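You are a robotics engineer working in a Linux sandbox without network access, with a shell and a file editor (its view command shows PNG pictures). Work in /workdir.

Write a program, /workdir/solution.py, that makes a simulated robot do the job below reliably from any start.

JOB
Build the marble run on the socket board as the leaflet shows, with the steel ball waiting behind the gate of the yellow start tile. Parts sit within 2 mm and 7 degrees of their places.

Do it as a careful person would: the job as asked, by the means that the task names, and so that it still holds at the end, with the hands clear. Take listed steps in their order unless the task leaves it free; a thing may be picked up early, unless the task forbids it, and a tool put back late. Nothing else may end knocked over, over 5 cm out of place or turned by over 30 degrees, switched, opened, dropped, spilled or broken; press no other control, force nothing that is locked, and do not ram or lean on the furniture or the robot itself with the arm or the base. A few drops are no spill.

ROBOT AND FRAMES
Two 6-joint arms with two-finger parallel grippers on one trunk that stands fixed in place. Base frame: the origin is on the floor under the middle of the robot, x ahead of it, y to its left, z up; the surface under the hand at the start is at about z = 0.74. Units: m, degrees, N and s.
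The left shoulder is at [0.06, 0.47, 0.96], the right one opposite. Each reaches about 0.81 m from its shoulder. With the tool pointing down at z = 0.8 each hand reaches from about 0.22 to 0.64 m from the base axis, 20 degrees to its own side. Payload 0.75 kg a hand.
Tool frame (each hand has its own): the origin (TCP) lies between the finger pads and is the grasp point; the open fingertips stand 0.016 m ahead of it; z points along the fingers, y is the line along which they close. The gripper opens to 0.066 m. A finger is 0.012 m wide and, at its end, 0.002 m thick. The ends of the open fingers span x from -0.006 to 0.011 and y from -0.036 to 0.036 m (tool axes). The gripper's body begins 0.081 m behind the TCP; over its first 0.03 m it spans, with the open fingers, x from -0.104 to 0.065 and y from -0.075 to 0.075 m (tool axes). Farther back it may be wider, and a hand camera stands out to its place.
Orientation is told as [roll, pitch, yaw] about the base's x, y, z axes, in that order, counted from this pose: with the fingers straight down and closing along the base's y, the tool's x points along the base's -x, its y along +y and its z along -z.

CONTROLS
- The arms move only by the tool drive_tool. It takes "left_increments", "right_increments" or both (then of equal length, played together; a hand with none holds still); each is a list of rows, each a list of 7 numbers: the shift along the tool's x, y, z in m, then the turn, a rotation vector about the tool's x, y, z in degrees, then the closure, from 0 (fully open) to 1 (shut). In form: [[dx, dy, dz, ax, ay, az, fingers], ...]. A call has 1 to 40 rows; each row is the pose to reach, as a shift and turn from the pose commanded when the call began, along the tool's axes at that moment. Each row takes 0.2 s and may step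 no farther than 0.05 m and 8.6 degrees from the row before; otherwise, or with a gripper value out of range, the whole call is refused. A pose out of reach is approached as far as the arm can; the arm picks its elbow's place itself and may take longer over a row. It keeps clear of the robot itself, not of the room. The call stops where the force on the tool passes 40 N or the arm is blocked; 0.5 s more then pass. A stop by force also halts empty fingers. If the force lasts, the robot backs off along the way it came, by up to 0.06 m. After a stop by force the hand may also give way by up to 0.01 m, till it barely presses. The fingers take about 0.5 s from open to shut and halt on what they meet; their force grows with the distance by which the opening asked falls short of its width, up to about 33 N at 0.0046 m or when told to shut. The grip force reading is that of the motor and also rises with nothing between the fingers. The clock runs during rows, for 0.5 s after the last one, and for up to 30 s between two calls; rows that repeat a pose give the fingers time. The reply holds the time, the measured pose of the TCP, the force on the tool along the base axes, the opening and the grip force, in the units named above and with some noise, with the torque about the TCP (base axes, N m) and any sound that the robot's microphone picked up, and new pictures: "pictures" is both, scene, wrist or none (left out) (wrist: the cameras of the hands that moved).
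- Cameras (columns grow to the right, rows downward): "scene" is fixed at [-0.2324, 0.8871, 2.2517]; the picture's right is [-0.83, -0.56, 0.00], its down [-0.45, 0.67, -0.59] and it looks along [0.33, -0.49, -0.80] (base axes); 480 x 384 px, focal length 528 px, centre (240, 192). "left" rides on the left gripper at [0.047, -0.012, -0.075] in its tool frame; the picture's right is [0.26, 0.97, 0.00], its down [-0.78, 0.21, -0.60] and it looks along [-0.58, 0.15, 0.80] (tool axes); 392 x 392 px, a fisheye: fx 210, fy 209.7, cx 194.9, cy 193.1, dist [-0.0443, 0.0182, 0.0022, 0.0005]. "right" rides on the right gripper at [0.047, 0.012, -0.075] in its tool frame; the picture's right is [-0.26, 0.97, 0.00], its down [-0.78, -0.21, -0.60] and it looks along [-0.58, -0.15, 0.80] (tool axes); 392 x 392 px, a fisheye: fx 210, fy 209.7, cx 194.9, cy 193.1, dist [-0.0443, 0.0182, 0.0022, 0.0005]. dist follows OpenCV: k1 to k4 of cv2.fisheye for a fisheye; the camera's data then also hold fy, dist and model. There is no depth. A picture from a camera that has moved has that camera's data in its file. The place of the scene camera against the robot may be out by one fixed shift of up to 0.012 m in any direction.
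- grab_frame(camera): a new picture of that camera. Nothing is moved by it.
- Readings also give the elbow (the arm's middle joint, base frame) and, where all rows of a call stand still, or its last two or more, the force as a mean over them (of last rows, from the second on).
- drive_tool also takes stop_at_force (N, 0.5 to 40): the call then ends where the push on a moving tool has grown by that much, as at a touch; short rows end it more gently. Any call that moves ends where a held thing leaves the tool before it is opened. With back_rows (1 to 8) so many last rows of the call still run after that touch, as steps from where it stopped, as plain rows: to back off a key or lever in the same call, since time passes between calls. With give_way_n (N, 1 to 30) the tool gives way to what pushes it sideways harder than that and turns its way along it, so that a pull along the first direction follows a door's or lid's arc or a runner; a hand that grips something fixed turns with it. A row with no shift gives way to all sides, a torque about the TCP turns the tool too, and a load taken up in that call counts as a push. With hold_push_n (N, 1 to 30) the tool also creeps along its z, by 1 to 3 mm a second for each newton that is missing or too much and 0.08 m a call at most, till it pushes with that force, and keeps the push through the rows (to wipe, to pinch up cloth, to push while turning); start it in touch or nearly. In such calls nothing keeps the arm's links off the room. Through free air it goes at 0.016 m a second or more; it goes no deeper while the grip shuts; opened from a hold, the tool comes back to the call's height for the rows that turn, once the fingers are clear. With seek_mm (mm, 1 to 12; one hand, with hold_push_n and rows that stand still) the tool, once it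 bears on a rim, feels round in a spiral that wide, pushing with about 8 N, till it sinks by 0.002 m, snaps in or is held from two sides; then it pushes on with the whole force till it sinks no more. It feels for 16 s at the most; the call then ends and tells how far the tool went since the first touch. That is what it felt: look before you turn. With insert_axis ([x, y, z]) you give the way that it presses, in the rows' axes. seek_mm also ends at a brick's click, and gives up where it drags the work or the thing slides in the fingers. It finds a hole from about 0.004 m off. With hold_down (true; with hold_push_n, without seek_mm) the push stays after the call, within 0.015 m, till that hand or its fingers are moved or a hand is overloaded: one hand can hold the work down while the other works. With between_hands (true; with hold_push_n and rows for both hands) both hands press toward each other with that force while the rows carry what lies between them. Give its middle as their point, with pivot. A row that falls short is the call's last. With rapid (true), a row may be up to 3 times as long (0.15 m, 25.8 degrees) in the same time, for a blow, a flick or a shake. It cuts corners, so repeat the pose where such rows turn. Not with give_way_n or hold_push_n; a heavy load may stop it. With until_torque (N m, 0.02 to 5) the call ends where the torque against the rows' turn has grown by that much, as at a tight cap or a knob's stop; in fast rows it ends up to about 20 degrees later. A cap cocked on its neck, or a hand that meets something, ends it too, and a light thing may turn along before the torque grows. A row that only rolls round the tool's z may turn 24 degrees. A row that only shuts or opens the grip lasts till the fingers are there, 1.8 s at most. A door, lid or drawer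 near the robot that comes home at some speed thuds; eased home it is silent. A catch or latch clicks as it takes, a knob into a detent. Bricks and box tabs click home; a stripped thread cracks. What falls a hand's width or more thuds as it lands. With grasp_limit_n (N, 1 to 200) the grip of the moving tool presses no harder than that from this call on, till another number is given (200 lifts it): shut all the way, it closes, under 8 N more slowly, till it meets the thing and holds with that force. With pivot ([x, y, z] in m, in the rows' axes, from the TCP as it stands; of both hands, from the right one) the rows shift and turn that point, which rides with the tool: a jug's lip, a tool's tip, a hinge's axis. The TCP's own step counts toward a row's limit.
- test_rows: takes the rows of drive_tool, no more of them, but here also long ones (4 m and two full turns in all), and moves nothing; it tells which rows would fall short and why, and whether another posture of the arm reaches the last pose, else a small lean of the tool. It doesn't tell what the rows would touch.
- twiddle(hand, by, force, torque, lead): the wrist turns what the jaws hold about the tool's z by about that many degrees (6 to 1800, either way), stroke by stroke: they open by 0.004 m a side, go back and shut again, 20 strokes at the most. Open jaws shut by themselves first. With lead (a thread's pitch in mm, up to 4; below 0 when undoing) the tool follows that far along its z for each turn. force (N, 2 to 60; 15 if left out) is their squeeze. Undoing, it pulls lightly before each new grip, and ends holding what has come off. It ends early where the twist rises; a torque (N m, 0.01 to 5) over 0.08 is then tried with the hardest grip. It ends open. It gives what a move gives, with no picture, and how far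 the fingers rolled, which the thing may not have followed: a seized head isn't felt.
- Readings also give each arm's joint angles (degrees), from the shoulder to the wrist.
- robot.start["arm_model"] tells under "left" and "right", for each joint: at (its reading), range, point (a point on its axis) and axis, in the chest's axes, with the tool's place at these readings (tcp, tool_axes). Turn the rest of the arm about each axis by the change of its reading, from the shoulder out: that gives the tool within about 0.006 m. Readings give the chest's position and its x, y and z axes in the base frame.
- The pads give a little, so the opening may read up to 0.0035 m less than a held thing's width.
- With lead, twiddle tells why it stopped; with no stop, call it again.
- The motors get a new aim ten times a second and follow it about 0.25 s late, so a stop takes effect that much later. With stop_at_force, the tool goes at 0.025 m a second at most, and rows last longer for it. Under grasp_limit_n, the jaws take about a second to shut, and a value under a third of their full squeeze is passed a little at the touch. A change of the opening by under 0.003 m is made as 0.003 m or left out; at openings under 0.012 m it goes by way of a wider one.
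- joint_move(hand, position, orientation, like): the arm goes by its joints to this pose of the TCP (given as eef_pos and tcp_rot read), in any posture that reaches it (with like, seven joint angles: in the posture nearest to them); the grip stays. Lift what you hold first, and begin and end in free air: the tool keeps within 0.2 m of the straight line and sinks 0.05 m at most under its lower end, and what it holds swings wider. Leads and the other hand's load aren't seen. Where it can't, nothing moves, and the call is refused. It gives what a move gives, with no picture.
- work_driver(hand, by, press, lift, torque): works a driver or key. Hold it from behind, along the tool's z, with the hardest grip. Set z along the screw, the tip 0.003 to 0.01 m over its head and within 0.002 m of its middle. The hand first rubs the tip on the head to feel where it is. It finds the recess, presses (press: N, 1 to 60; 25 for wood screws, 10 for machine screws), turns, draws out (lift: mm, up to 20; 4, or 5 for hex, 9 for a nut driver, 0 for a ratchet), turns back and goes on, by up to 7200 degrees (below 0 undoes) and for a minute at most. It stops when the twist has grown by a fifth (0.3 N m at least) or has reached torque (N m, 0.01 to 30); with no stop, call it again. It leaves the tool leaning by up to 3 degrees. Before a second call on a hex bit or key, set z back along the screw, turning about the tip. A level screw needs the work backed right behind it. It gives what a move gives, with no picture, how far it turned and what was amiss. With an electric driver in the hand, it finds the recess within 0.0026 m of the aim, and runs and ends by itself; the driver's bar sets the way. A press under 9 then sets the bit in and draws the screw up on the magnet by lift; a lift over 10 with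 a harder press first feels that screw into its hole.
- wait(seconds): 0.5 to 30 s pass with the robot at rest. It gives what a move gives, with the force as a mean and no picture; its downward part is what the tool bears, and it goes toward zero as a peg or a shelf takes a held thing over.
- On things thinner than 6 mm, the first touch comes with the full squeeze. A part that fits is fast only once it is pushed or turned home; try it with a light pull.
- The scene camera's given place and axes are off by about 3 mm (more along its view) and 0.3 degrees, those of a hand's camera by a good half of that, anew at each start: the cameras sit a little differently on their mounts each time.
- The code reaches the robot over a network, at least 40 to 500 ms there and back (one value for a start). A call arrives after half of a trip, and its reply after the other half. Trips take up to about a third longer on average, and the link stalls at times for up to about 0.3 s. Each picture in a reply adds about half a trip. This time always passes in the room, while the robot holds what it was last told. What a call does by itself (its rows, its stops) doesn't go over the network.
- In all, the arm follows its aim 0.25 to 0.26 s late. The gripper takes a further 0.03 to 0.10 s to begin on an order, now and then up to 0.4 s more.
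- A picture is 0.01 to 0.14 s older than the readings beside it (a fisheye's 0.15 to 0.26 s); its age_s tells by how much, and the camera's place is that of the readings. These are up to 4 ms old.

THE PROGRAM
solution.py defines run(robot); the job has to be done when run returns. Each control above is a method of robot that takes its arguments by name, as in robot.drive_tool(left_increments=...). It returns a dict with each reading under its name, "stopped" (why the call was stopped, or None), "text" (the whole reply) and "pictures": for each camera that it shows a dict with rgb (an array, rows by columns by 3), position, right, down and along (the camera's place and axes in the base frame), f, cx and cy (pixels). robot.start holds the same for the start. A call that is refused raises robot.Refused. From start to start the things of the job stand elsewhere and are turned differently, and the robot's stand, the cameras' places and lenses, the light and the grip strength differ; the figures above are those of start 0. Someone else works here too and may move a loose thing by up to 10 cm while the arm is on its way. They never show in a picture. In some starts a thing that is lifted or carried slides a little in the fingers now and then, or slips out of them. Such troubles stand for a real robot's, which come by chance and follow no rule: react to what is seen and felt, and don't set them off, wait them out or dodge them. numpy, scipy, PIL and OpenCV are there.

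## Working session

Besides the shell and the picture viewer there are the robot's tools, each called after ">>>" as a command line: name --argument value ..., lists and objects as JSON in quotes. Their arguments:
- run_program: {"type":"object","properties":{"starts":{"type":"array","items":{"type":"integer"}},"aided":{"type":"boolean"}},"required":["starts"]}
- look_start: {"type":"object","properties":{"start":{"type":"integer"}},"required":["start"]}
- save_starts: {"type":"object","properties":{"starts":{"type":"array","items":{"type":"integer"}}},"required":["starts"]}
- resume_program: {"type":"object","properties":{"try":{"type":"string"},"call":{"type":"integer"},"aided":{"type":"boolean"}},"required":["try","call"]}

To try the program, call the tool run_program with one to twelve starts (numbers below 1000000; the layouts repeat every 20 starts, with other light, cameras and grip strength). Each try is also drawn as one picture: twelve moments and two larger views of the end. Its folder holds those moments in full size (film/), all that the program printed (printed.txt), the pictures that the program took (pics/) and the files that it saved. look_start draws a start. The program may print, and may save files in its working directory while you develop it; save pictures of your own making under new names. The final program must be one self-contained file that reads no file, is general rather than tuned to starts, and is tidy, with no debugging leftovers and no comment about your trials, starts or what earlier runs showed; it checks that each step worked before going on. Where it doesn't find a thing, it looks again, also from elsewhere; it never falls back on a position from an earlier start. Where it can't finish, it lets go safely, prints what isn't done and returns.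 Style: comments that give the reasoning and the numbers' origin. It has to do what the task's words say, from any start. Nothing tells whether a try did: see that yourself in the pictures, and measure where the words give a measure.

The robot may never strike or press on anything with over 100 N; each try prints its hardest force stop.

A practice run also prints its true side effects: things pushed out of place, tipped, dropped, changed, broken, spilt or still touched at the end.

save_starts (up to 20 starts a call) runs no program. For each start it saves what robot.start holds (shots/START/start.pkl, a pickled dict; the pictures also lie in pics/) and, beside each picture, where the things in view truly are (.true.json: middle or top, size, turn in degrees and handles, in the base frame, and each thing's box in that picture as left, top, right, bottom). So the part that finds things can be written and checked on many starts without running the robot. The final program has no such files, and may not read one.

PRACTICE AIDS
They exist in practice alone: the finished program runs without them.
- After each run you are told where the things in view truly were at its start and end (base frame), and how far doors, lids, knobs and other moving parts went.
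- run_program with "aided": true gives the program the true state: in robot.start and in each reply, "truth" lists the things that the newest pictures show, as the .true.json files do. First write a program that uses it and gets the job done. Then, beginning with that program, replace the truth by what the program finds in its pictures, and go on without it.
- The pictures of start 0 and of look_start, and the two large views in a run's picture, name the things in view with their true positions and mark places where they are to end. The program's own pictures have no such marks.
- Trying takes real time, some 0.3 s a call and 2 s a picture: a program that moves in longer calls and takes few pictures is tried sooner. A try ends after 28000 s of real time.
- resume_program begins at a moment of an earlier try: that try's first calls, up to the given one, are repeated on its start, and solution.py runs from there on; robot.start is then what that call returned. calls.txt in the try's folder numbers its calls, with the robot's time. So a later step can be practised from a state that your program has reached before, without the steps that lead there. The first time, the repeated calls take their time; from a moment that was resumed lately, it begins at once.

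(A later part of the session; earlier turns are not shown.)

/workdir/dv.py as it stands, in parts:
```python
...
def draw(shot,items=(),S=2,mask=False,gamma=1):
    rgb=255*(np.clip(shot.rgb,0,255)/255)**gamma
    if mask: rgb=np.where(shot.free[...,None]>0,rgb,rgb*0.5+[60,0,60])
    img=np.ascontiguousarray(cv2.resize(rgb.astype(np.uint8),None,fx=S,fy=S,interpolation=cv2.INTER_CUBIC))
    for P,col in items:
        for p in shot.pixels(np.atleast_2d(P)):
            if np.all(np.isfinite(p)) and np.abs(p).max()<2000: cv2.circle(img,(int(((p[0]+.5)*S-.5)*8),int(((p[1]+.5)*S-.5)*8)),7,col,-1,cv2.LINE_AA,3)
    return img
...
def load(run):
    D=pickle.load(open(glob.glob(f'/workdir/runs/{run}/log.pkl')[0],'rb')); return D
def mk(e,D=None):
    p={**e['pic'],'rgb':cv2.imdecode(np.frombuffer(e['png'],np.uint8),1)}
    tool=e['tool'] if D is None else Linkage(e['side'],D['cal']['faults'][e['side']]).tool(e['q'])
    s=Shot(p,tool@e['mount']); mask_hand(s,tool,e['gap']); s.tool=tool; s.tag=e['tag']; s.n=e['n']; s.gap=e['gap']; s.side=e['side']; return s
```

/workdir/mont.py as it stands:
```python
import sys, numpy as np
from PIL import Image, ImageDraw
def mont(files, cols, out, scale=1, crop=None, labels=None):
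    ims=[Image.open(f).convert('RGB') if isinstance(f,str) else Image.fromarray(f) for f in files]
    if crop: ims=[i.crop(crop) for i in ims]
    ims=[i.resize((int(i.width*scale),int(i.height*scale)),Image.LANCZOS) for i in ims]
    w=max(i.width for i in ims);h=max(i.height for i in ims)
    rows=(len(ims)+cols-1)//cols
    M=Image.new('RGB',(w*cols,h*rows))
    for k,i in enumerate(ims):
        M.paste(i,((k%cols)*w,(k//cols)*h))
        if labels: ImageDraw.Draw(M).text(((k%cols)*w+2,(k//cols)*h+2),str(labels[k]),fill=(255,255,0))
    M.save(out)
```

```bash
cd /workdir; cat src/70_job.py; cat dev.py ev.py t4.py build.sh
```

```text
# --------------------------------------------------------------------------
# The job
# --------------------------------------------------------------------------

SAFE_Z = TABLE_Z + 0.15   # a TCP at this height keeps the hand and its load over the finished run
TRIES = 10                # carries for one part, counting those in between


class Builder:
    def __init__(self, robot):
        self.calibration = Calibration()
        self.arms = [Arm(robot, side, self.calibration) for side in ("right", "left")]
        self.busy = list(self.arms)   # the arms that are not parked
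        self.site = self.planner = None

    # Getting about

    def rise(self, arm):
        """Go straight up out of the work."""
        if arm.tool[2, 3] < SAFE_Z - 0.01:
            arm.move(shift(z=SAFE_Z - arm.tool[2, 3]) @ arm.tool)

    def park(self, arm):
        self.rise(arm)
        spot = shoulder(arm.side) + (0.28, -0.06 * SIDE[arm.side], 0.0)
        arm.swing(arm.linkage.solve(tool_pose(spot, bearing(arm.side, spot))))
        self.busy.remove(arm)

    def engage(self, arm):
        """Only one arm is over the table at a time."""
        for other in list(self.busy):
            if other is not arm:
                self.park(other)
        self.busy = [arm]

    def travel(self, arm, goal, load=None, held=None):
        """Go to a pose near the work, as low as is safe, since a part that slips from a low hand stays upright."""
        self.engage(arm)
        points = hand_points(arm.gap)
        if load:
            points = np.r_[points, carry(held, load.kind.hull)]
        start = arm.tool
        for height in np.arange(min(start[2, 3], goal[2, 3]), SAFE_Z + 0.05, 0.01):
            up, over = (shift(z=max(0, height - pose[2, 3])) @ pose for pose in (start, goal))
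            path = arm.sweep(up, over, 0.15 if load else 0.25)
            tools = np.array([arm.linkage.tool(q) for q in path])
            # On the way the joints trail their commands by up to a centimetre.
            if self.site.is_clear(carry(tools, points), 15 * MM, 11 * MM, load, TRAY_Z, leaflet=False).all():
                break
        rising = arm.straight(start, up, 0.1) if up[2, 3] > start[2, 3] else []
        sinking = arm.straight(over, goal, 0.1) if over[2, 3] > goal[2, 3] else []
        arm.follow(rising + rising[-1:] + path + path[-1:] + sinking)

    @staticmethod
    def reachable_view(arm, spot, twist, tilt, roll=0.0):
        """A tool pose at the spot, twisted from the arm's bearing; drawn back or righted as far as the arm needs."""
        heading = bearing(arm.side, spot)
        changes = sorted(itertools.product(range(25), range(9)), key=lambda change: change[0] + 2 * change[1])
        for back, righted in changes:
            position = spot - 0.01 * back * np.array([np.cos(heading), np.sin(heading), 0])
            pose = tool_pose(position, heading + twist, tilt - 5 * DEG * righted, roll)
            if arm.can_reach(pose, 2 * DEG):
                return pose
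        raise Trouble(f"the {arm.side} arm finds no pose to look from")

    # Finding things

    def overview_board(self, arm):
        """Find the board from high up, trying several poses."""
        s = SIDE[arm.side]
        for x, y, z, tilt in ((0.42, 0.08, 0.96, 22), (0.36, 0.1, 1.0, 10), (0.46, 0.2, 0.98, 25), (0.38, -0.02, 1.0, 30)):
            arm.swing(arm.linkage.solve(tool_pose((x, s * y, z), -s * 15 * DEG, tilt * DEG)))
            fit = search_board(arm.look(), self.calibration.height)
            if fit:
                return fit
        raise Trouble("the socket board was not found")

    def calibrate(self, arm):
        """Look at the board from postures like those of the work, the first of them well above it."""
        self.engage(arm)
        fit = self.overview_board(arm)
        mount = find_mount(arm.side, [arm.picture, arm.robot.start["pictures"][arm.side]], arm.gap)
        fit = fit._replace(pose=arm.tool @ mount @ inv(arm.tool @ arm.mount) @ fit.pose)
        arm.mount = mount
        self.calibration.add(arm.side, arm.q, fit)
        self.calibration.solve(3)
        s = SIDE[arm.side]
        middle = self.calibration.board[:3, 3]
        for forward, out, up, twist, tilt, roll in (
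                (0.0, 0.08, 0.12, 20, 15, 0), (-0.01, 0.12, 0.06, -50, 0, 0), (-0.02, 0.1, 0.05, 90, 0, 0),
                (0.0, 0.03, 0.05, 0, 33, 0), (0.03, 0.09, 0.04, 30, 15, -15), (-0.14, 0.22, 0.07, 0, 15, 0)):
            pose = self.reachable_view(arm, middle + (forward, s * out, up), s * twist * DEG, tilt * DEG, s * roll * DEG)
            arm.follow(arm.sweep(arm.tool, pose))
            fit = fit_edges(arm.look(), self.calibration.board, SOCKET_EDGES, slack(10, 10, 3, 3), (10, 7, 5, 3, 2, 1.5))
            if fit.matched > max(60, 0.8 * fit.shown):
                self.calibration.add(arm.side, arm.q, fit)
                self.calibration.solve()

    def survey(self, arm, kinds):
        """Look over the arm's side of the table, its tray first, till no part of these kinds is missing."""
        s = SIDE[arm.side]
        for forward, out in ((-0.06, 0.33), (0.06, 0.33), (-0.12, 0.08), (0.02, 0.1), (0.0, 0.24), (0.0, 0.45), (-0.14, 0.4)):
            if not any(self.site.missing(kind) > 0 for kind in kinds):
                return
            self.engage(arm)
            self.rise(arm)
            spot = self.site.board[:3, 3] + (forward, s * out, 0.15)
            arm.follow(arm.sweep(arm.tool, self.reachable_view(arm, spot, -bearing(arm.side, spot), 10 * DEG)))
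            self.site.scan(arm.look())

    def find(self, kind):
        """The loose parts of a kind; the arm on whose side they are laid out looks first."""
        for arm in self.arms[::-1] if kind is RISER else self.arms:
            self.survey(arm, [kind])
        parts = [part for part in self.site.loose if part.kind is kind]
        if not parts:
            raise Trouble(f"no {kind.name} was found")
        return parts

    def sight(self, shot, part, guess, reach, swing, loose):
        """A part's pose near a guess, or None if the picture doesn't show it there."""
        kind = part.kind
        view = shot.behind(self.site.solids(but=part))
        fit = locate(view, kind, guess, reach, swing, slack(3, 0.1, 0.1, 0.1) if kind is BALL else loose)
        return fit.pose if fit.matched >= max(10, 0.5 * fit.shown) else None

    # Carrying one part

    def approach(self, parts, step):
        """Hover over a part as last seen from there, and return the plan for it."""
        looked = None
        for _ in range(5):
            leg = self.planner.best_leg(parts, self.site.board @ step.seat())
            part, arm, kind = leg.part, leg.arm, leg.part.kind
            hover = shift(z=HOVER) @ part.pose @ leg.grip
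            if looked is arm and apart(hover, arm.tool) < 12 * MM and angle_between(hover, arm.tool) < 12 * DEG:
                return leg
            arm.closure = 1 - kind.opening / FULL_GAP
            self.travel(arm, hover)
            pose = self.sight(arm.look(), part, part.pose, 6 * MM, min(kind.period / 2, 30 * DEG) if isinstance(kind, Disc) else 6 * DEG,
                              slack(3, 2, 3, 10))
            if pose is None:
                self.site.loose.remove(part)
                raise Trouble(f"the {kind.name} is no longer where it was seen")
            part.pose, parts, looked = pose, [part], arm
        raise Trouble(f"the {kind.name} does not stay put")

    def pick(self, leg):
        """Take the part and lift it; returns its pose in the tool's axes."""
        part, arm, kind = leg.part, leg.arm, leg.part.kind
        grip = part.pose @ leg.grip
        # Just over the part the fingers are centred, so that neither comes down on it.
        entry = shift(z=11 * MM) @ grip
        arm.move(entry, speed=0.06)
        if np.abs(to_step(inv(entry @ PINCH) @ arm.tool @ PINCH)[:2]).max() > 1.3 * MM:
            arm.line_up(PINCH, entry @ PINCH, (1.0 * MM, 3 * DEG, 3 * DEG), tries=5)
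        arm.move(grip, speed=0.04)
        for _ in range(2):
            high = (arm.tool @ PINCH - grip @ PINCH)[2, 3]
            if abs(high) > 1.0 * MM:
                arm.lower(high)
        if (arm.tool @ PINCH - grip @ PINCH)[2, 3] > 3 * MM:
            raise Trouble(f"the fingers do not get down beside the {kind.name}")
        held = inv(arm.tool) @ part.pose
        arm.set_gap(0)
        if not -4.5 * MM < arm.gap - kind.width < 2 * MM:
            raise Trouble(f"the fingers missed the {kind.name}")
        arm.move(shift(z=HOVER) @ arm.tool, speed=0.06)
        held[1, 3] = 0
        return self.sight_held(arm, arm.look(), part, held)

    def sight_held(self, arm, shot, part, held):
        if abs(arm.gap - part.kind.width) > 4.5 * MM:
            raise Trouble(f"the {part.kind.name} has slipped out")
        pose = self.sight(shot, part, arm.tool @ held, 3 * MM, 5 * DEG, slack(3, 2, 4, 5))
        if pose is None:
            raise Trouble(f"the {part.kind.name} is not seen in the fingers")
        part.pose = pose
        return inv(arm.tool) @ pose

    def put_down(self, leg, held):
        """Leave the part at a place in between; there a millimetre more or less doesn't matter."""
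        part, arm, kind = leg.part, leg.arm, leg.part.kind
        self.travel(arm, shift(z=HOVER) @ leg.goal @ inv(held), part, held)
        held = self.sight_held(arm, arm.look(), part, held)
        arm.move(shift(z=2.5 * MM) @ leg.goal @ inv(held), speed=0.04)
        arm.lower((arm.tool @ held - leg.goal)[2, 3] - 0.5 * MM)
        part.pose = arm.tool @ held
        part.pose[2, 3] = leg.goal[2, 3]
        self.let_go(arm, kind)

    def insert(self, leg, held, step):
        """Line the part up over its seat and let it drop in.

        Pushed down in the fingers, a part goes in only if it is right to half a millimetre, and
        may shove the loose board; let go just over its seat, it finds its way from 2 mm off.
        """
        part, arm, kind, site = leg.part, leg.arm, leg.part.kind, self.site
        way = inv(site.board @ step.seat()) @ leg.goal
        self.travel(arm, shift(z=HOVER) @ leg.goal @ inv(held), part, held)
        for attempt in range(7):
            shot = arm.look()
            held = self.sight_held(arm, shot, part, held)
            site.track_board(shot, step.seat()[:3, 3])
            goal = shift(z=kind.drop) @ site.board @ step.seat() @ way
            miss = to_step(inv(goal) @ arm.tool @ held)
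            errors = np.array([norm(miss[:2]), norm(miss[3:5]), abs(miss[5])])
            if miss[2] < 1.5 * MM and np.all(errors < (1.7 + 0.3 * attempt) * kind.within):
                break
            clear = shift(z=kind.guided - kind.drop + 3 * MM) @ goal
            if (arm.tool @ held)[2, 3] < clear[2, 3] - 1.5 * MM:
                arm.lower((arm.tool @ held - clear)[2, 3])
            if miss[2] > 10 * MM or norm(miss[:2]) > 3 * MM:
                arm.move(clear @ inv(held), speed=0.05)
            arm.line_up(held, goal, kind.within)
            arm.lower((arm.tool @ held - goal)[2, 3])
        self.let_go(arm, kind)
        part.pose = site.board @ step.seat()

    @staticmethod
    def let_go(arm, kind):
        arm.set_gap(min(kind.opening, kind.width + 14 * MM))
        arm.move(shift(z=HOVER) @ arm.tool, speed=0.05)

    def check(self, arm, part, step):
        """Look whether the part sits in its place, and if so count it as built in."""
        site, kind = self.site, part.kind
        shot = arm.look()
        pose = self.sight(shot, part, part.pose, 5 * MM, 12 * DEG if isinstance(kind, Disc) else 4 * DEG, slack(3, 2, 4, 10))
        if pose is None:
            site.loose.remove(part)
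            raise Trouble(f"the {kind.name} is not seen on its seat")
        part.pose = pose
        site.track_board(shot, step.seat()[:3, 3])
        pose = inv(site.board) @ pose
        seat = kind.turned_like(step.seat(), pose)
        miss = to_step(inv(seat) @ pose)
        if kind is BALL:
            good = norm(miss[:3]) < 5 * MM
        elif isinstance(kind, Rail):
            good = abs(miss[2]) < 2 * MM and abs(miss[4]) * kind.half < 2 and norm(miss[:2]) < 2 * MM
        else:
            good = norm(miss[:2]) < 1.5 * MM and abs(miss[2]) < 1.5 * MM and norm(miss[3:5]) < 2.5 * DEG and abs(miss[5]) < 5 * DEG
        if good:
            step.pose = seat @ level(miss[0], miss[1], 0, miss[5])
            site.loose.remove(part)

    def recover(self):
        """Let go, get clear and forget where the loose parts were."""
        for arm in self.busy:
            arm.set_gap(min(FULL_GAP, arm.gap + 14 * MM))
            self.rise(arm)
        self.site.loose.clear()

    def build_in(self, step):
        parts = None
        for _ in range(TRIES):
            try:
                leg = self.approach(parts or self.find(step.kind), step)
                parts = [leg.part]
                held = self.pick(leg)
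                if leg.final:
                    self.insert(leg, held, step)
                    self.check(leg.arm, leg.part, step)
                else:
                    self.put_down(leg, held)
            except Trouble as trouble:
                print(f"{step.name}: {trouble}")
                self.recover()
                parts = None
            if step.pose is not None:
                return
        raise Trouble(f"{step.name} could not be built in")

    def build(self):
        for arm in self.arms:
            self.calibrate(arm)
        self.site = Site(self.calibration.board)
        self.planner = Planner(self.site, self.arms)
        for step in self.site.steps:
            self.build_in(step)

    def finish(self):
        for arm in list(self.busy):
            self.park(arm)


def run(robot):
    builder = Builder(robot)
    try:
        builder.build()
    except Trouble as trouble:
        print(f"Not finished: {trouble}")
    builder.finish()


# ---- development harness
import pickle, time, traceback
LOG=[]; SHOTS=[]; TAG=['','']; EV=[]; ROB=[None]
np.set_printoptions(precision=1,suppress=True,linewidth=200)
def st(M): s=to_step(M); return np.r_[s[:3]/MM,s[3:]/DEG]
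class Logged:
    def __init__(s,r): s.r=r; s.start=r.start; s.Refused=r.Refused; s.clock=0; s.n=0
    def __getattr__(s,name):
        def f(**k):
            o=getattr(s.r,name)(**k); s.n+=1; s.clock=o.get('clock',s.clock)
            LOG.append((s.n,name,tuple(TAG),k,{a:b for a,b in o.items() if a not in('pictures',) and (a!='text' or o.get('stopped'))}))
            return o
        return f
def ev(what,**k): EV.append(dict(what=what,n=ROB[0].n,clock=ROB[0].clock,step=TAG[0],phase=TAG[1],shot=len(SHOTS)-1,**k))
_look=Arm.look
def look(self):
    shot=_look(self); p=self.picture
    SHOTS.append(dict(n=self.robot.n,tag=tuple(TAG),side=self.side,q=self.q.copy(),gap=self.gap,tool=self.tool,mount=self.mount,
        pic={k:v for k,v in p.items() if k!='rgb'},png=cv2.imencode('.png',np.asarray(p['rgb']))[1].tobytes()))
    return shot
Arm.look=look
_locate=locate
def locate(shot,kind,guess,*a,**k):
    f=_locate(shot,kind,guess,*a,**k); ev('locate',kind=kind.name,guess=guess,args=a,kw=k,fit=tuple(f),blocks=[tuple(b) for b in shot.blocks]); return f
def _wrap(cls,name,phase=False,rec=None):
    g=getattr(cls,name)
    def f(*a,**k):
        old=TAG[1]
        if phase: TAG[1]=name
        if name=='build_in': TAG[0]=a[1].name
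        n0=ROB[0].n
        try:
            r=g(*a,**k)
            if rec: ev(name,n0=n0,**rec(r,*a,**k))
            return r
        except Trouble as t:
            if not hasattr(t,'seen'): t.seen=1; ev('trouble',text=str(t))
            raise
        finally: TAG[1]=old
    setattr(cls,name,f)
def _state(s): return dict(board=s.board.copy(),built={x.name:x.pose for x in s.built()},loose=[(p.kind.name,p.pose.copy()) for p in s.loose])
_wrap(Builder,'build_in',rec=lambda r,b,s:_state(b.site))
for _n in ('calibrate','survey','put_down','recover'): _wrap(Builder,_n,True)
_wrap(Builder,'approach',True,lambda r,*a:dict(cost=r.cost,side=r.arm.side,grip=r.grip,goal=r.goal,final=r.final,pose=r.part.pose))
_wrap(Builder,'pick',True,lambda r,b,leg:dict(held=r,grip=leg.grip,gap=leg.arm.gap))
_wrap(Builder,'insert',True)
_wrap(Builder,'check',True,lambda r,b,arm,part,step:dict(ok=step.pose is not None,miss=st(inv(part.kind.turned_like(step.seat(),inv(b.site.board)@part.pose))@inv(b.site.board)@part.pose)))
_wrap(Site,'track_board',rec=lambda r,s,shot,near,**k:dict(fit=tuple(r),near=near,**_state(s)))
_wrap(Arm,'line_up',rec=lambda r,arm,held,goal,*a,**k:dict(ok=r,miss=st(inv(goal)@arm.tool@held)))
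_wrap(Arm,'lower',rec=lambda r,arm,d,**k:dict(depth=d,tool=arm.tool))
_wrap(Arm,'set_gap',rec=lambda r,arm,g:dict(asked=g,gap=arm.gap,tool=arm.tool))
_run=run
def run(robot):
    ROB[0]=Logged(robot)
    try: _run(ROB[0])
    except Exception: traceback.print_exc()
    finally:
        pickle.dump(dict(log=LOG,shots=SHOTS,ev=EV),open('log.pkl','wb')); print('clock %.0f calls %d shots %d'%(ROB[0].clock,ROB[0].n,len(SHOTS)))
from dv import *
KINDS={k.name:k for k in (RISER,BEND,CATCH,START,SHORT_RAIL,LONG_RAIL,BALL)}
def f1(a): return '['+' '.join('%.1f'%x for x in np.ravel(a))+']'
def gdesc(e):
    g=e['pose']@e['grip']; z=g[:3,2]; return '%s%.0f'%(e['side'][0].upper(),np.degrees(np.arccos(-z[2])))
def lines(D,pat='',scan=False):
    cur=None;out=[]
    for e in D['ev']:
        if pat and not any(p in e['step'] for p in pat.split('|')): continue
        if e['step']!=cur: cur=e['step']; out.append('\n== '+cur+' t=%.0f:'%e['clock'])
        w=e['what']
        if w=='locate':
            if e['phase']=='survey' and not scan: continue
            out.append('#%d %s %d/%d %s;'%(e['shot'],e['phase'][:4],e['fit'][2],e['fit'][3],f1(st(inv(e['guess'])@e['fit'][0]))))
        elif w=='approach': out.append('\n  LEG %s %s c%.1f n=%d;'%(gdesc(e),'final' if e['final'] else 'relay',e['cost'],e['n']))
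        elif w=='pick': out.append('gap %.1f held%s\n  '%(e['gap']*1e3,f1(st(e['grip']@e['held']))))
        elif w=='track_board': out.append('B %d/%d;'%e['fit'][2:])
        elif w=='line_up': out.append('LU%d%s;'%(e['n']-e['n0'],'' if e['ok'] else '!'))
        elif w=='check': out.append('CHECK %s %s'%(e['ok'],f1(e['miss'])))
        elif w=='trouble': out.append('TROUBLE(n=%d) %s;'%(e['n'],e['text']))
    return ' '.join(out)
def brief(D):
    S={}
    for e in D['ev']:
        s=S.setdefault(e['step'],[]); w=e['what']
        if w=='approach': s.append(gdesc(e))
        elif w=='track_board' and e['phase']=='insert': s.append('.')
        elif w=='check': s.append('' if e['ok'] else 'X'+f1(e['miss']))
        elif w=='trouble': s.append('T')
    return ' '.join(k.replace('riser ','r').replace(' of tower ','/').replace('the ','').replace('rail from tower ','rail').replace(' to ','').replace(' tile','').replace('white ','').replace('orange ','').replace('yellow ','').replace(' behind gate','')+':'+''.join(v) for k,v in S.items() if k)
def show(D,k,S=2,crop=None,gamma=1,over=True):
    s=mk(D['shots'][k]); items=[]; c=None
    for e in D['ev']:
        if e['shot']==k and e['what']=='locate' and e['phase']!='survey':
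            kind=KINDS[e['kind']]; P=e['fit'][0]; E=kind.edges(eye_of(s,P)); pts=carry(P,E.points); c=s.pixels(P[:3,3][None])[0]
            items.append((pts[s.behind(e['blocks']).shows(pts)],(0,255,0)))
    im=draw(s,items if over else [],S,gamma=gamma)
    if crop:
        c=np.array([196,150]) if c is None else c; x,y=(np.clip(c,crop,392-crop)*S).astype(int); im=im[y-crop*S:y+crop*S,x-crop*S:x+crop*S]
    return np.ascontiguousarray(im)
if __name__=='__main__':
    if len(sys.argv)==2:
        for r in sorted(glob.glob(f'runs/{sys.argv[1]}*')): print(r[5:],brief(load(r[5:])))
    else: print(lines(load(sys.argv[1]),sys.argv[2]))
from ev import *
import time
# held parts: refit every in-hand picture, starting from the previous estimate
def heldrun(r,pat,ims=None):
    D=load(r); leg=None
    for e in D['ev']:
        if not any(p in e['step'] for p in pat.split('|')): continue
        if e['what']=='approach': leg=e; held=None; print('\n',r[-2:],e['step'],gdesc(e))
        if e['what']=='locate' and e['phase'] in('pick','insert','put_down'):
            s=mk(D['shots'][e['shot']]); kind=KINDS[e['kind']]
            if held is None: held=inv(s.tool)@e['guess']
            t0=time.time(); f=locate_held(s,kind,s.tool,held); held=inv(s.tool)@f.pose
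            print('   #%d %d/%d'%(e['shot'],f.matched,f.shown),f1(st(leg['grip']@held)),end='')
            if ims is not None:
                p=carry(f.pose,kind.edges(eye_of(s,f.pose)).points); ims.append(draw(s,[(p[s.shows(p)],(255,0,0))],3)[60:720,390:780])
if __name__=='__main__':
    ims=[]
    for r in ('010_start20','010_start25','010_start26'): heldrun(r,'rail',ims)
    mont([ims[k] for k in (0,1,2,3,4,5,6,10)],4,'v/a.png')
    heldrun('010_start20','riser 1 of tower 2|catch|start'); heldrun('010_start25','riser 1 of tower 2'); heldrun('010_start26','riser 4 of tower 1|riser 1 of tower 2|bend')
#!/bin/bash
# build.sh [extra files]: lib.py = src only; solution.py = src + extras
cd /workdir; cat src/*.py > lib.py; cat lib.py "$@" > solution.py
```

```bash
cd /workdir; cat dv.py; cat t1.py; ls runs/010_start20 | head -20; ls runs/010_start20/pics | head; python3 ev.py 010; cat runs/010_start20/printed.txt | head -40
```

```text
from lib import *
import pickle, json, glob, sys
from mont import mont
np.set_printoptions(precision=2,suppress=True,linewidth=200)
def draw(shot,items=(),S=2,mask=False,gamma=1):
    rgb=255*(np.clip(shot.rgb,0,255)/255)**gamma
    if mask: rgb=np.where(shot.free[...,None]>0,rgb,rgb*0.5+[60,0,60])
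    img=np.ascontiguousarray(cv2.resize(rgb.astype(np.uint8),None,fx=S,fy=S,interpolation=cv2.INTER_CUBIC))
    for P,col in items:
        for p in shot.pixels(np.atleast_2d(P)):
            if np.all(np.isfinite(p)) and np.abs(p).max()<2000: cv2.circle(img,(int(((p[0]+.5)*S-.5)*8),int(((p[1]+.5)*S-.5)*8)),7,col,-1,cv2.LINE_AA,3)
    return img
def plan(shot,pose,reach,cell=0.15e-3,grid=0.005,gamma=1,gain=1):
    ticks=np.arange(-round(reach/cell),round(reach/cell)+1)*cell; x,y=np.meshgrid(ticks,-ticks)
    img=shot.sample(shot.pixels(carry(pose,np.dstack([x,y,0*x]))),how=cv2.INTER_CUBIC)
    img=np.ascontiguousarray((255*np.clip(img*gain/255,0,1)**gamma).astype(np.uint8)); c=len(ticks)//2
    if grid:
        n=int(reach/grid)
        for i in range(-n,n+1):
            for j in range(-n,n+1): cv2.circle(img,(c+int(round(i*grid/cell)),c+int(round(j*grid/cell))),1,(255,0,0) if i==0 or j==0 else (255,0,255),-1)
    return img
def overlay(img,shot,pose,reach,P,col=(0,255,0)):
    d=np.atleast_2d(P)-shot.eye[:3,3]; I=inv(pose); e=carry(I,shot.eye[:3,3]); d=d@I[:3,:3].T; q=e-d*(e[2]/d[:,2:])
    c=img.shape[0]//2; cell=reach/c
    for p in q: cv2.circle(img,(int((c+p[0]/cell)*8),int((c-p[1]/cell)*8)),8,col,-1,cv2.LINE_AA,3)
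    return img
def st(M): s=to_step(M); return np.r_[s[:3]/MM,s[3:]/DEG]
def truth0(i):
    return json.load(open(f'/workdir/shots/{i%20}/pics/000_scene.true.json'))['things']
def load(run):
    D=pickle.load(open(glob.glob(f'/workdir/runs/{run}/log.pkl')[0],'rb')); return D
def mk(e,D=None):
    p={**e['pic'],'rgb':cv2.imdecode(np.frombuffer(e['png'],np.uint8),1)}
    tool=e['tool'] if D is None else Linkage(e['side'],D['cal']['faults'][e['side']]).tool(e['q'])
    s=Shot(p,tool@e['mount']); mask_hand(s,tool,e['gap']); s.tool=tool; s.tag=e['tag']; s.n=e['n']; s.gap=e['gap']; s.side=e['side']; return s
from mv import *
import time
K={'riser':(RISER,.747),'bend':(BEND,.747),'orange':(CATCH,.747),'yellow':(START,.747),'short':(SHORT_RAIL,.7545),'long':(LONG_RAIL,.7545),'ball':(BALL,.762)}
ims=[]
for run in ('008_start21','008_start42'):
    S,tp=runset(run)
    for i in (0,1,20,21):
        s=S[i]; items=[]
        for name,(kind,z) in K.items():
            t0=time.time(); out=[]
            for a,P in itertools.islice(spot(s,kind,z,.22),10):
                f=locate(s,kind,P,3*MM,kind.period/2 if isinstance(kind,Disc) else 4*DEG,slack(3,2,2,10) if kind is not BALL else slack(3,.1,.1,.1))
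                n=len(kind.edges(eye_of(s,P)).points)
                d=''
                if name!='ball':
                    c=[]
                    for k in range(8):
                        try: c.append(tp(name,k,z))
                        except IndexError: pass
                    T=min(c,key=lambda T:apart(T,f.pose)); e=st(inv(kind.turned_like(T,f.pose))@f.pose)
                    d=str(np.round(e,0).astype(int).tolist()).replace(' ','') if apart(T,f.pose)<.01 else 'FALSE'
                else: d=str(np.round(f.pose[:2,3]*1e3))
                out.append(f'{a:.2f} {f.matched}/{f.shown}/{n} {d}')
            if out: print(run[-2:],i,name,'%.1fs'%(time.time()-t0),' | '.join(out))
calls.txt
film
film.png
log.pkl
pics
printed.txt
solution.py
000_left.json
000_left.png
000_right.json
000_right.png
000_scene.json
000_scene.png
003_right.json
003_right.png
006_right.json
006_right.png
010_start20 r1/3:L3R15.. r1/2:L15TL16.. r2/2:L15... r3/2:L15.. r1/1:L0.. r2/1:L0.. r3/1:L0.. r4/1:L1.. bend/3:R15... bend/2:R0L15.. catch/4:R0.... start/1:R0L10... rail23:R32TT
010_start25 r1/2:L10....... r2/2:L10.. r3/2:L10.. r1/3:L0R0.. r1/1:L0.. r2/1:L0.. r3/1:L0.. r4/1:L5.. bend/2:R0L10... bend/3:R0.. start/1:R10L1.. catch/4:R0.. rail23:R15TT
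010_start26 r1/1:L0R25.. r2/1:L0R25... r3/1:L0R25.. r4/1:L0R25...... r1/2:L15...... r2/2:L15... r3/2:L15... r1/3:L0.. start/1:R30.. bend/2:R14.... catch/4:R0L4.. bend/3:R0L4..X[0.4 1.9 -1.7 -0.7 2.8 2.8]L1.. rail12:R10......X[-3.9 4.9 -2.3 -2.4 4.0 3.7]TR10.......TR11TT
riser 1 of tower 2: the teal riser is not seen in the fingers
the rail from tower 2 to 3: the long track rail is not seen in the fingers
the rail from tower 2 to 3: no long track rail was found
the rail from tower 2 to 3: no long track rail was found
the rail from tower 2 to 3: no long track rail was found
the rail from tower 2 to 3: no long track rail was found
the rail from tower 2 to 3: no long track rail was found
the rail from tower 2 to 3: no long track rail was found
the rail from tower 2 to 3: no long track rail was found
the rail from tower 2 to 3: no long track rail was found
the rail from tower 2 to 3: no long track rail was found
Not finished: the rail from tower 2 to 3 could not be built in
clock 970 calls 674 shots 231
```

View /workdir/start0/pics/000_scene.png

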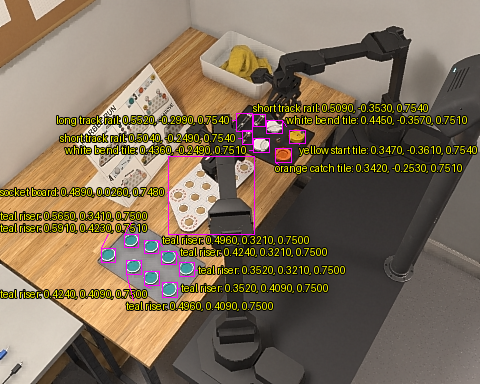

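```bash
cd /workdir; python3 ev.py 010_start26 'rail' | cut -c1-900; python3 ev.py 010_start20 'rail'| cut -c1-600;  python3 ev.py 010_start25 'rail'| cut -c1-600; cat > t5.py <<'E'
from ev import *
D=load('010_start26')
ks=[e['shot'] for e in D['ev'] if e['what']=='locate' and 'rail' in e['step'] and e['phase']!='survey']
print(ks)
ims=[draw(mk(D['shots'][k]),[],2)[20:560,160:640] for k in (ks[0],ks[1],ks[2],ks[3],ks[7],ks[8])]
mont(ims,3,'v/a.png')
E
python3 t5.py
```

```text
== the rail from tower 1 to 2 t=725: #115 appr 53/56 [-0.6 -1.2 -0.7 -0.1 -2.1 1.0]; 
  LEG R10 final c1.2 n=483; #116 pick 35/45 [-0.0 -0.1 0.9 -2.7 -0.8 -0.1]; gap 12.2 held[-0.1 -0.1 0.6 -2.8 -1.1 -0.0]
   #117 inse 35/47 [-0.4 -1.9 -1.8 1.6 -3.4 -1.3]; B 136/143; LU9; #118 inse 27/45 [-0.0 -1.2 -0.2 0.6 1.6 -2.6]; B 149/192; LU5; #119 inse 28/43 [-2.2 1.2 -1.4 -2.9 -3.3 2.2]; B 138/191; LU6; #120 inse 32/48 [2.0 -0.1 -0.5 -2.6 -2.2 0.5]; B 130/184; LU8; #121 inse 32/48 [-0.0 -0.0 -0.2 -0.8 0.3 0.1]; B 120/167; LU8; #122 inse 34/48 [-0.0 -0.1 -0.7 -0.1 -0.0 0.1]; B 129/187; #123 chec 21/42 [-3.9 4.7 -2.1 -2.2 4.1 3.6]; B 168/228; CHECK False [-3.9 4.9 -2.3 -2.4 4.0 3.7] #124 appr 19/47 [-6.2 6.1 -1.7 0.7 2.0 -5.3]; TROUBLE(n=549) the short track rail is no longer where it was seen; #127 appr 51/54 [0.7 -0.1 -0.2 0.2 -1.2 0.4]; 
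  LEG R10 final c1.2 n=558; #128 pick 37/44 [-0.1 -0.1 -0.7 0.5 -1.2 0.5]; gap 12.2 held[0.9 -0.3 -3.2 0.6 -1.5 0.7]
   #129 inse 34/45 [-0.3 2.9 -0.4 -3.2 -0.0 0.9]; B 156/204; LU1; #130 inse 32/44 [0.3 0.7 3.0 -0.6 4.8 -1.2]; B 131/186; LU7; #131 inse 30/44 [-0.4 0.6 2.8 -2.4 4.7 -0.9]; B 138/188; LU5; #132 inse 31/43 [0.2 -0.1 -0.6 -1.9 1.2 0.4]; B 111/153; LU5; #133 inse 34/43 [0.5 -0.3 -1.0 -2.6 -4.6 1.4]; B 131/187; LU12!; #134 inse 27/44 [-2.6 0.4 2.7 -3.2 -1.0 -1.2]; B 123/171; LU12!; #135 inse 27/44 [1.7 0.1 1.8 2.4 -1.1 -1.0]; B 43/49; LU12!; #136 chec 17/48 [-1.6 -1.3 -0.1 -2.6 2.5 -5.6]; TROUBLE(n=644) the short track rail is not seen on its seat; #207 appr 42/60 [0.1 -0.9 -0.7 -0.8 0.3 -2.7]; 
  LEG R11 final c1.3 n=802; TROUBLE(n=806) the fingers do not get down beside the short track rail; TROUBLE(n=869) the rail from tower 1 to 2 could not be built in;

== the rail from tower 2 to 3 t=542: #102 appr 61/84 [0.9 -3.5 -2.9 -1.3 -2.1 1.4]; 
  LEG R32 final c2.0 n=386; #103 pick 42/61 [-0.9 -0.4 1.8 0.3 1.3 -0.9]; gap 12.0 held[-1.9 -0.3 2.7 0.2 1.3 -0.7]
   #104 inse 32/69 [0.9 -2.5 -0.8 2.7 -0.4 0.9]; TROUBLE(n=393) the long track rail is not seen in the fingers; TROUBLE(n=673) the rail from tower 2 to 3 could not be built in;

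== the rail from tower 2 to 3 t=476: #96 appr 76/84 [1.2 -1.8 -0.7 -1.8 -1.0 0.3]; 
  LEG R15 final c0.3 n=355; #97 pick 54/67 [-0.3 0.2 -0.9 1.9 1.1 0.3]; gap 12.1 held[-0.7 0.2 -0.5 1.8 1.2 0.4]
   #98 inse 20/59 [0.1 -0.3 2.7 2.2 -2.3 5.1]; TROUBLE(n=362) the long track rail is not seen in the fingers; TROUBLE(n=642) the rail from tower 2 to 3 could not be built in;
[115, 116, 117, 118, 119, 120, 121, 122, 123, 124, 127, 128, 129, 130, 131, 132, 133, 134, 135, 136, 207]
```

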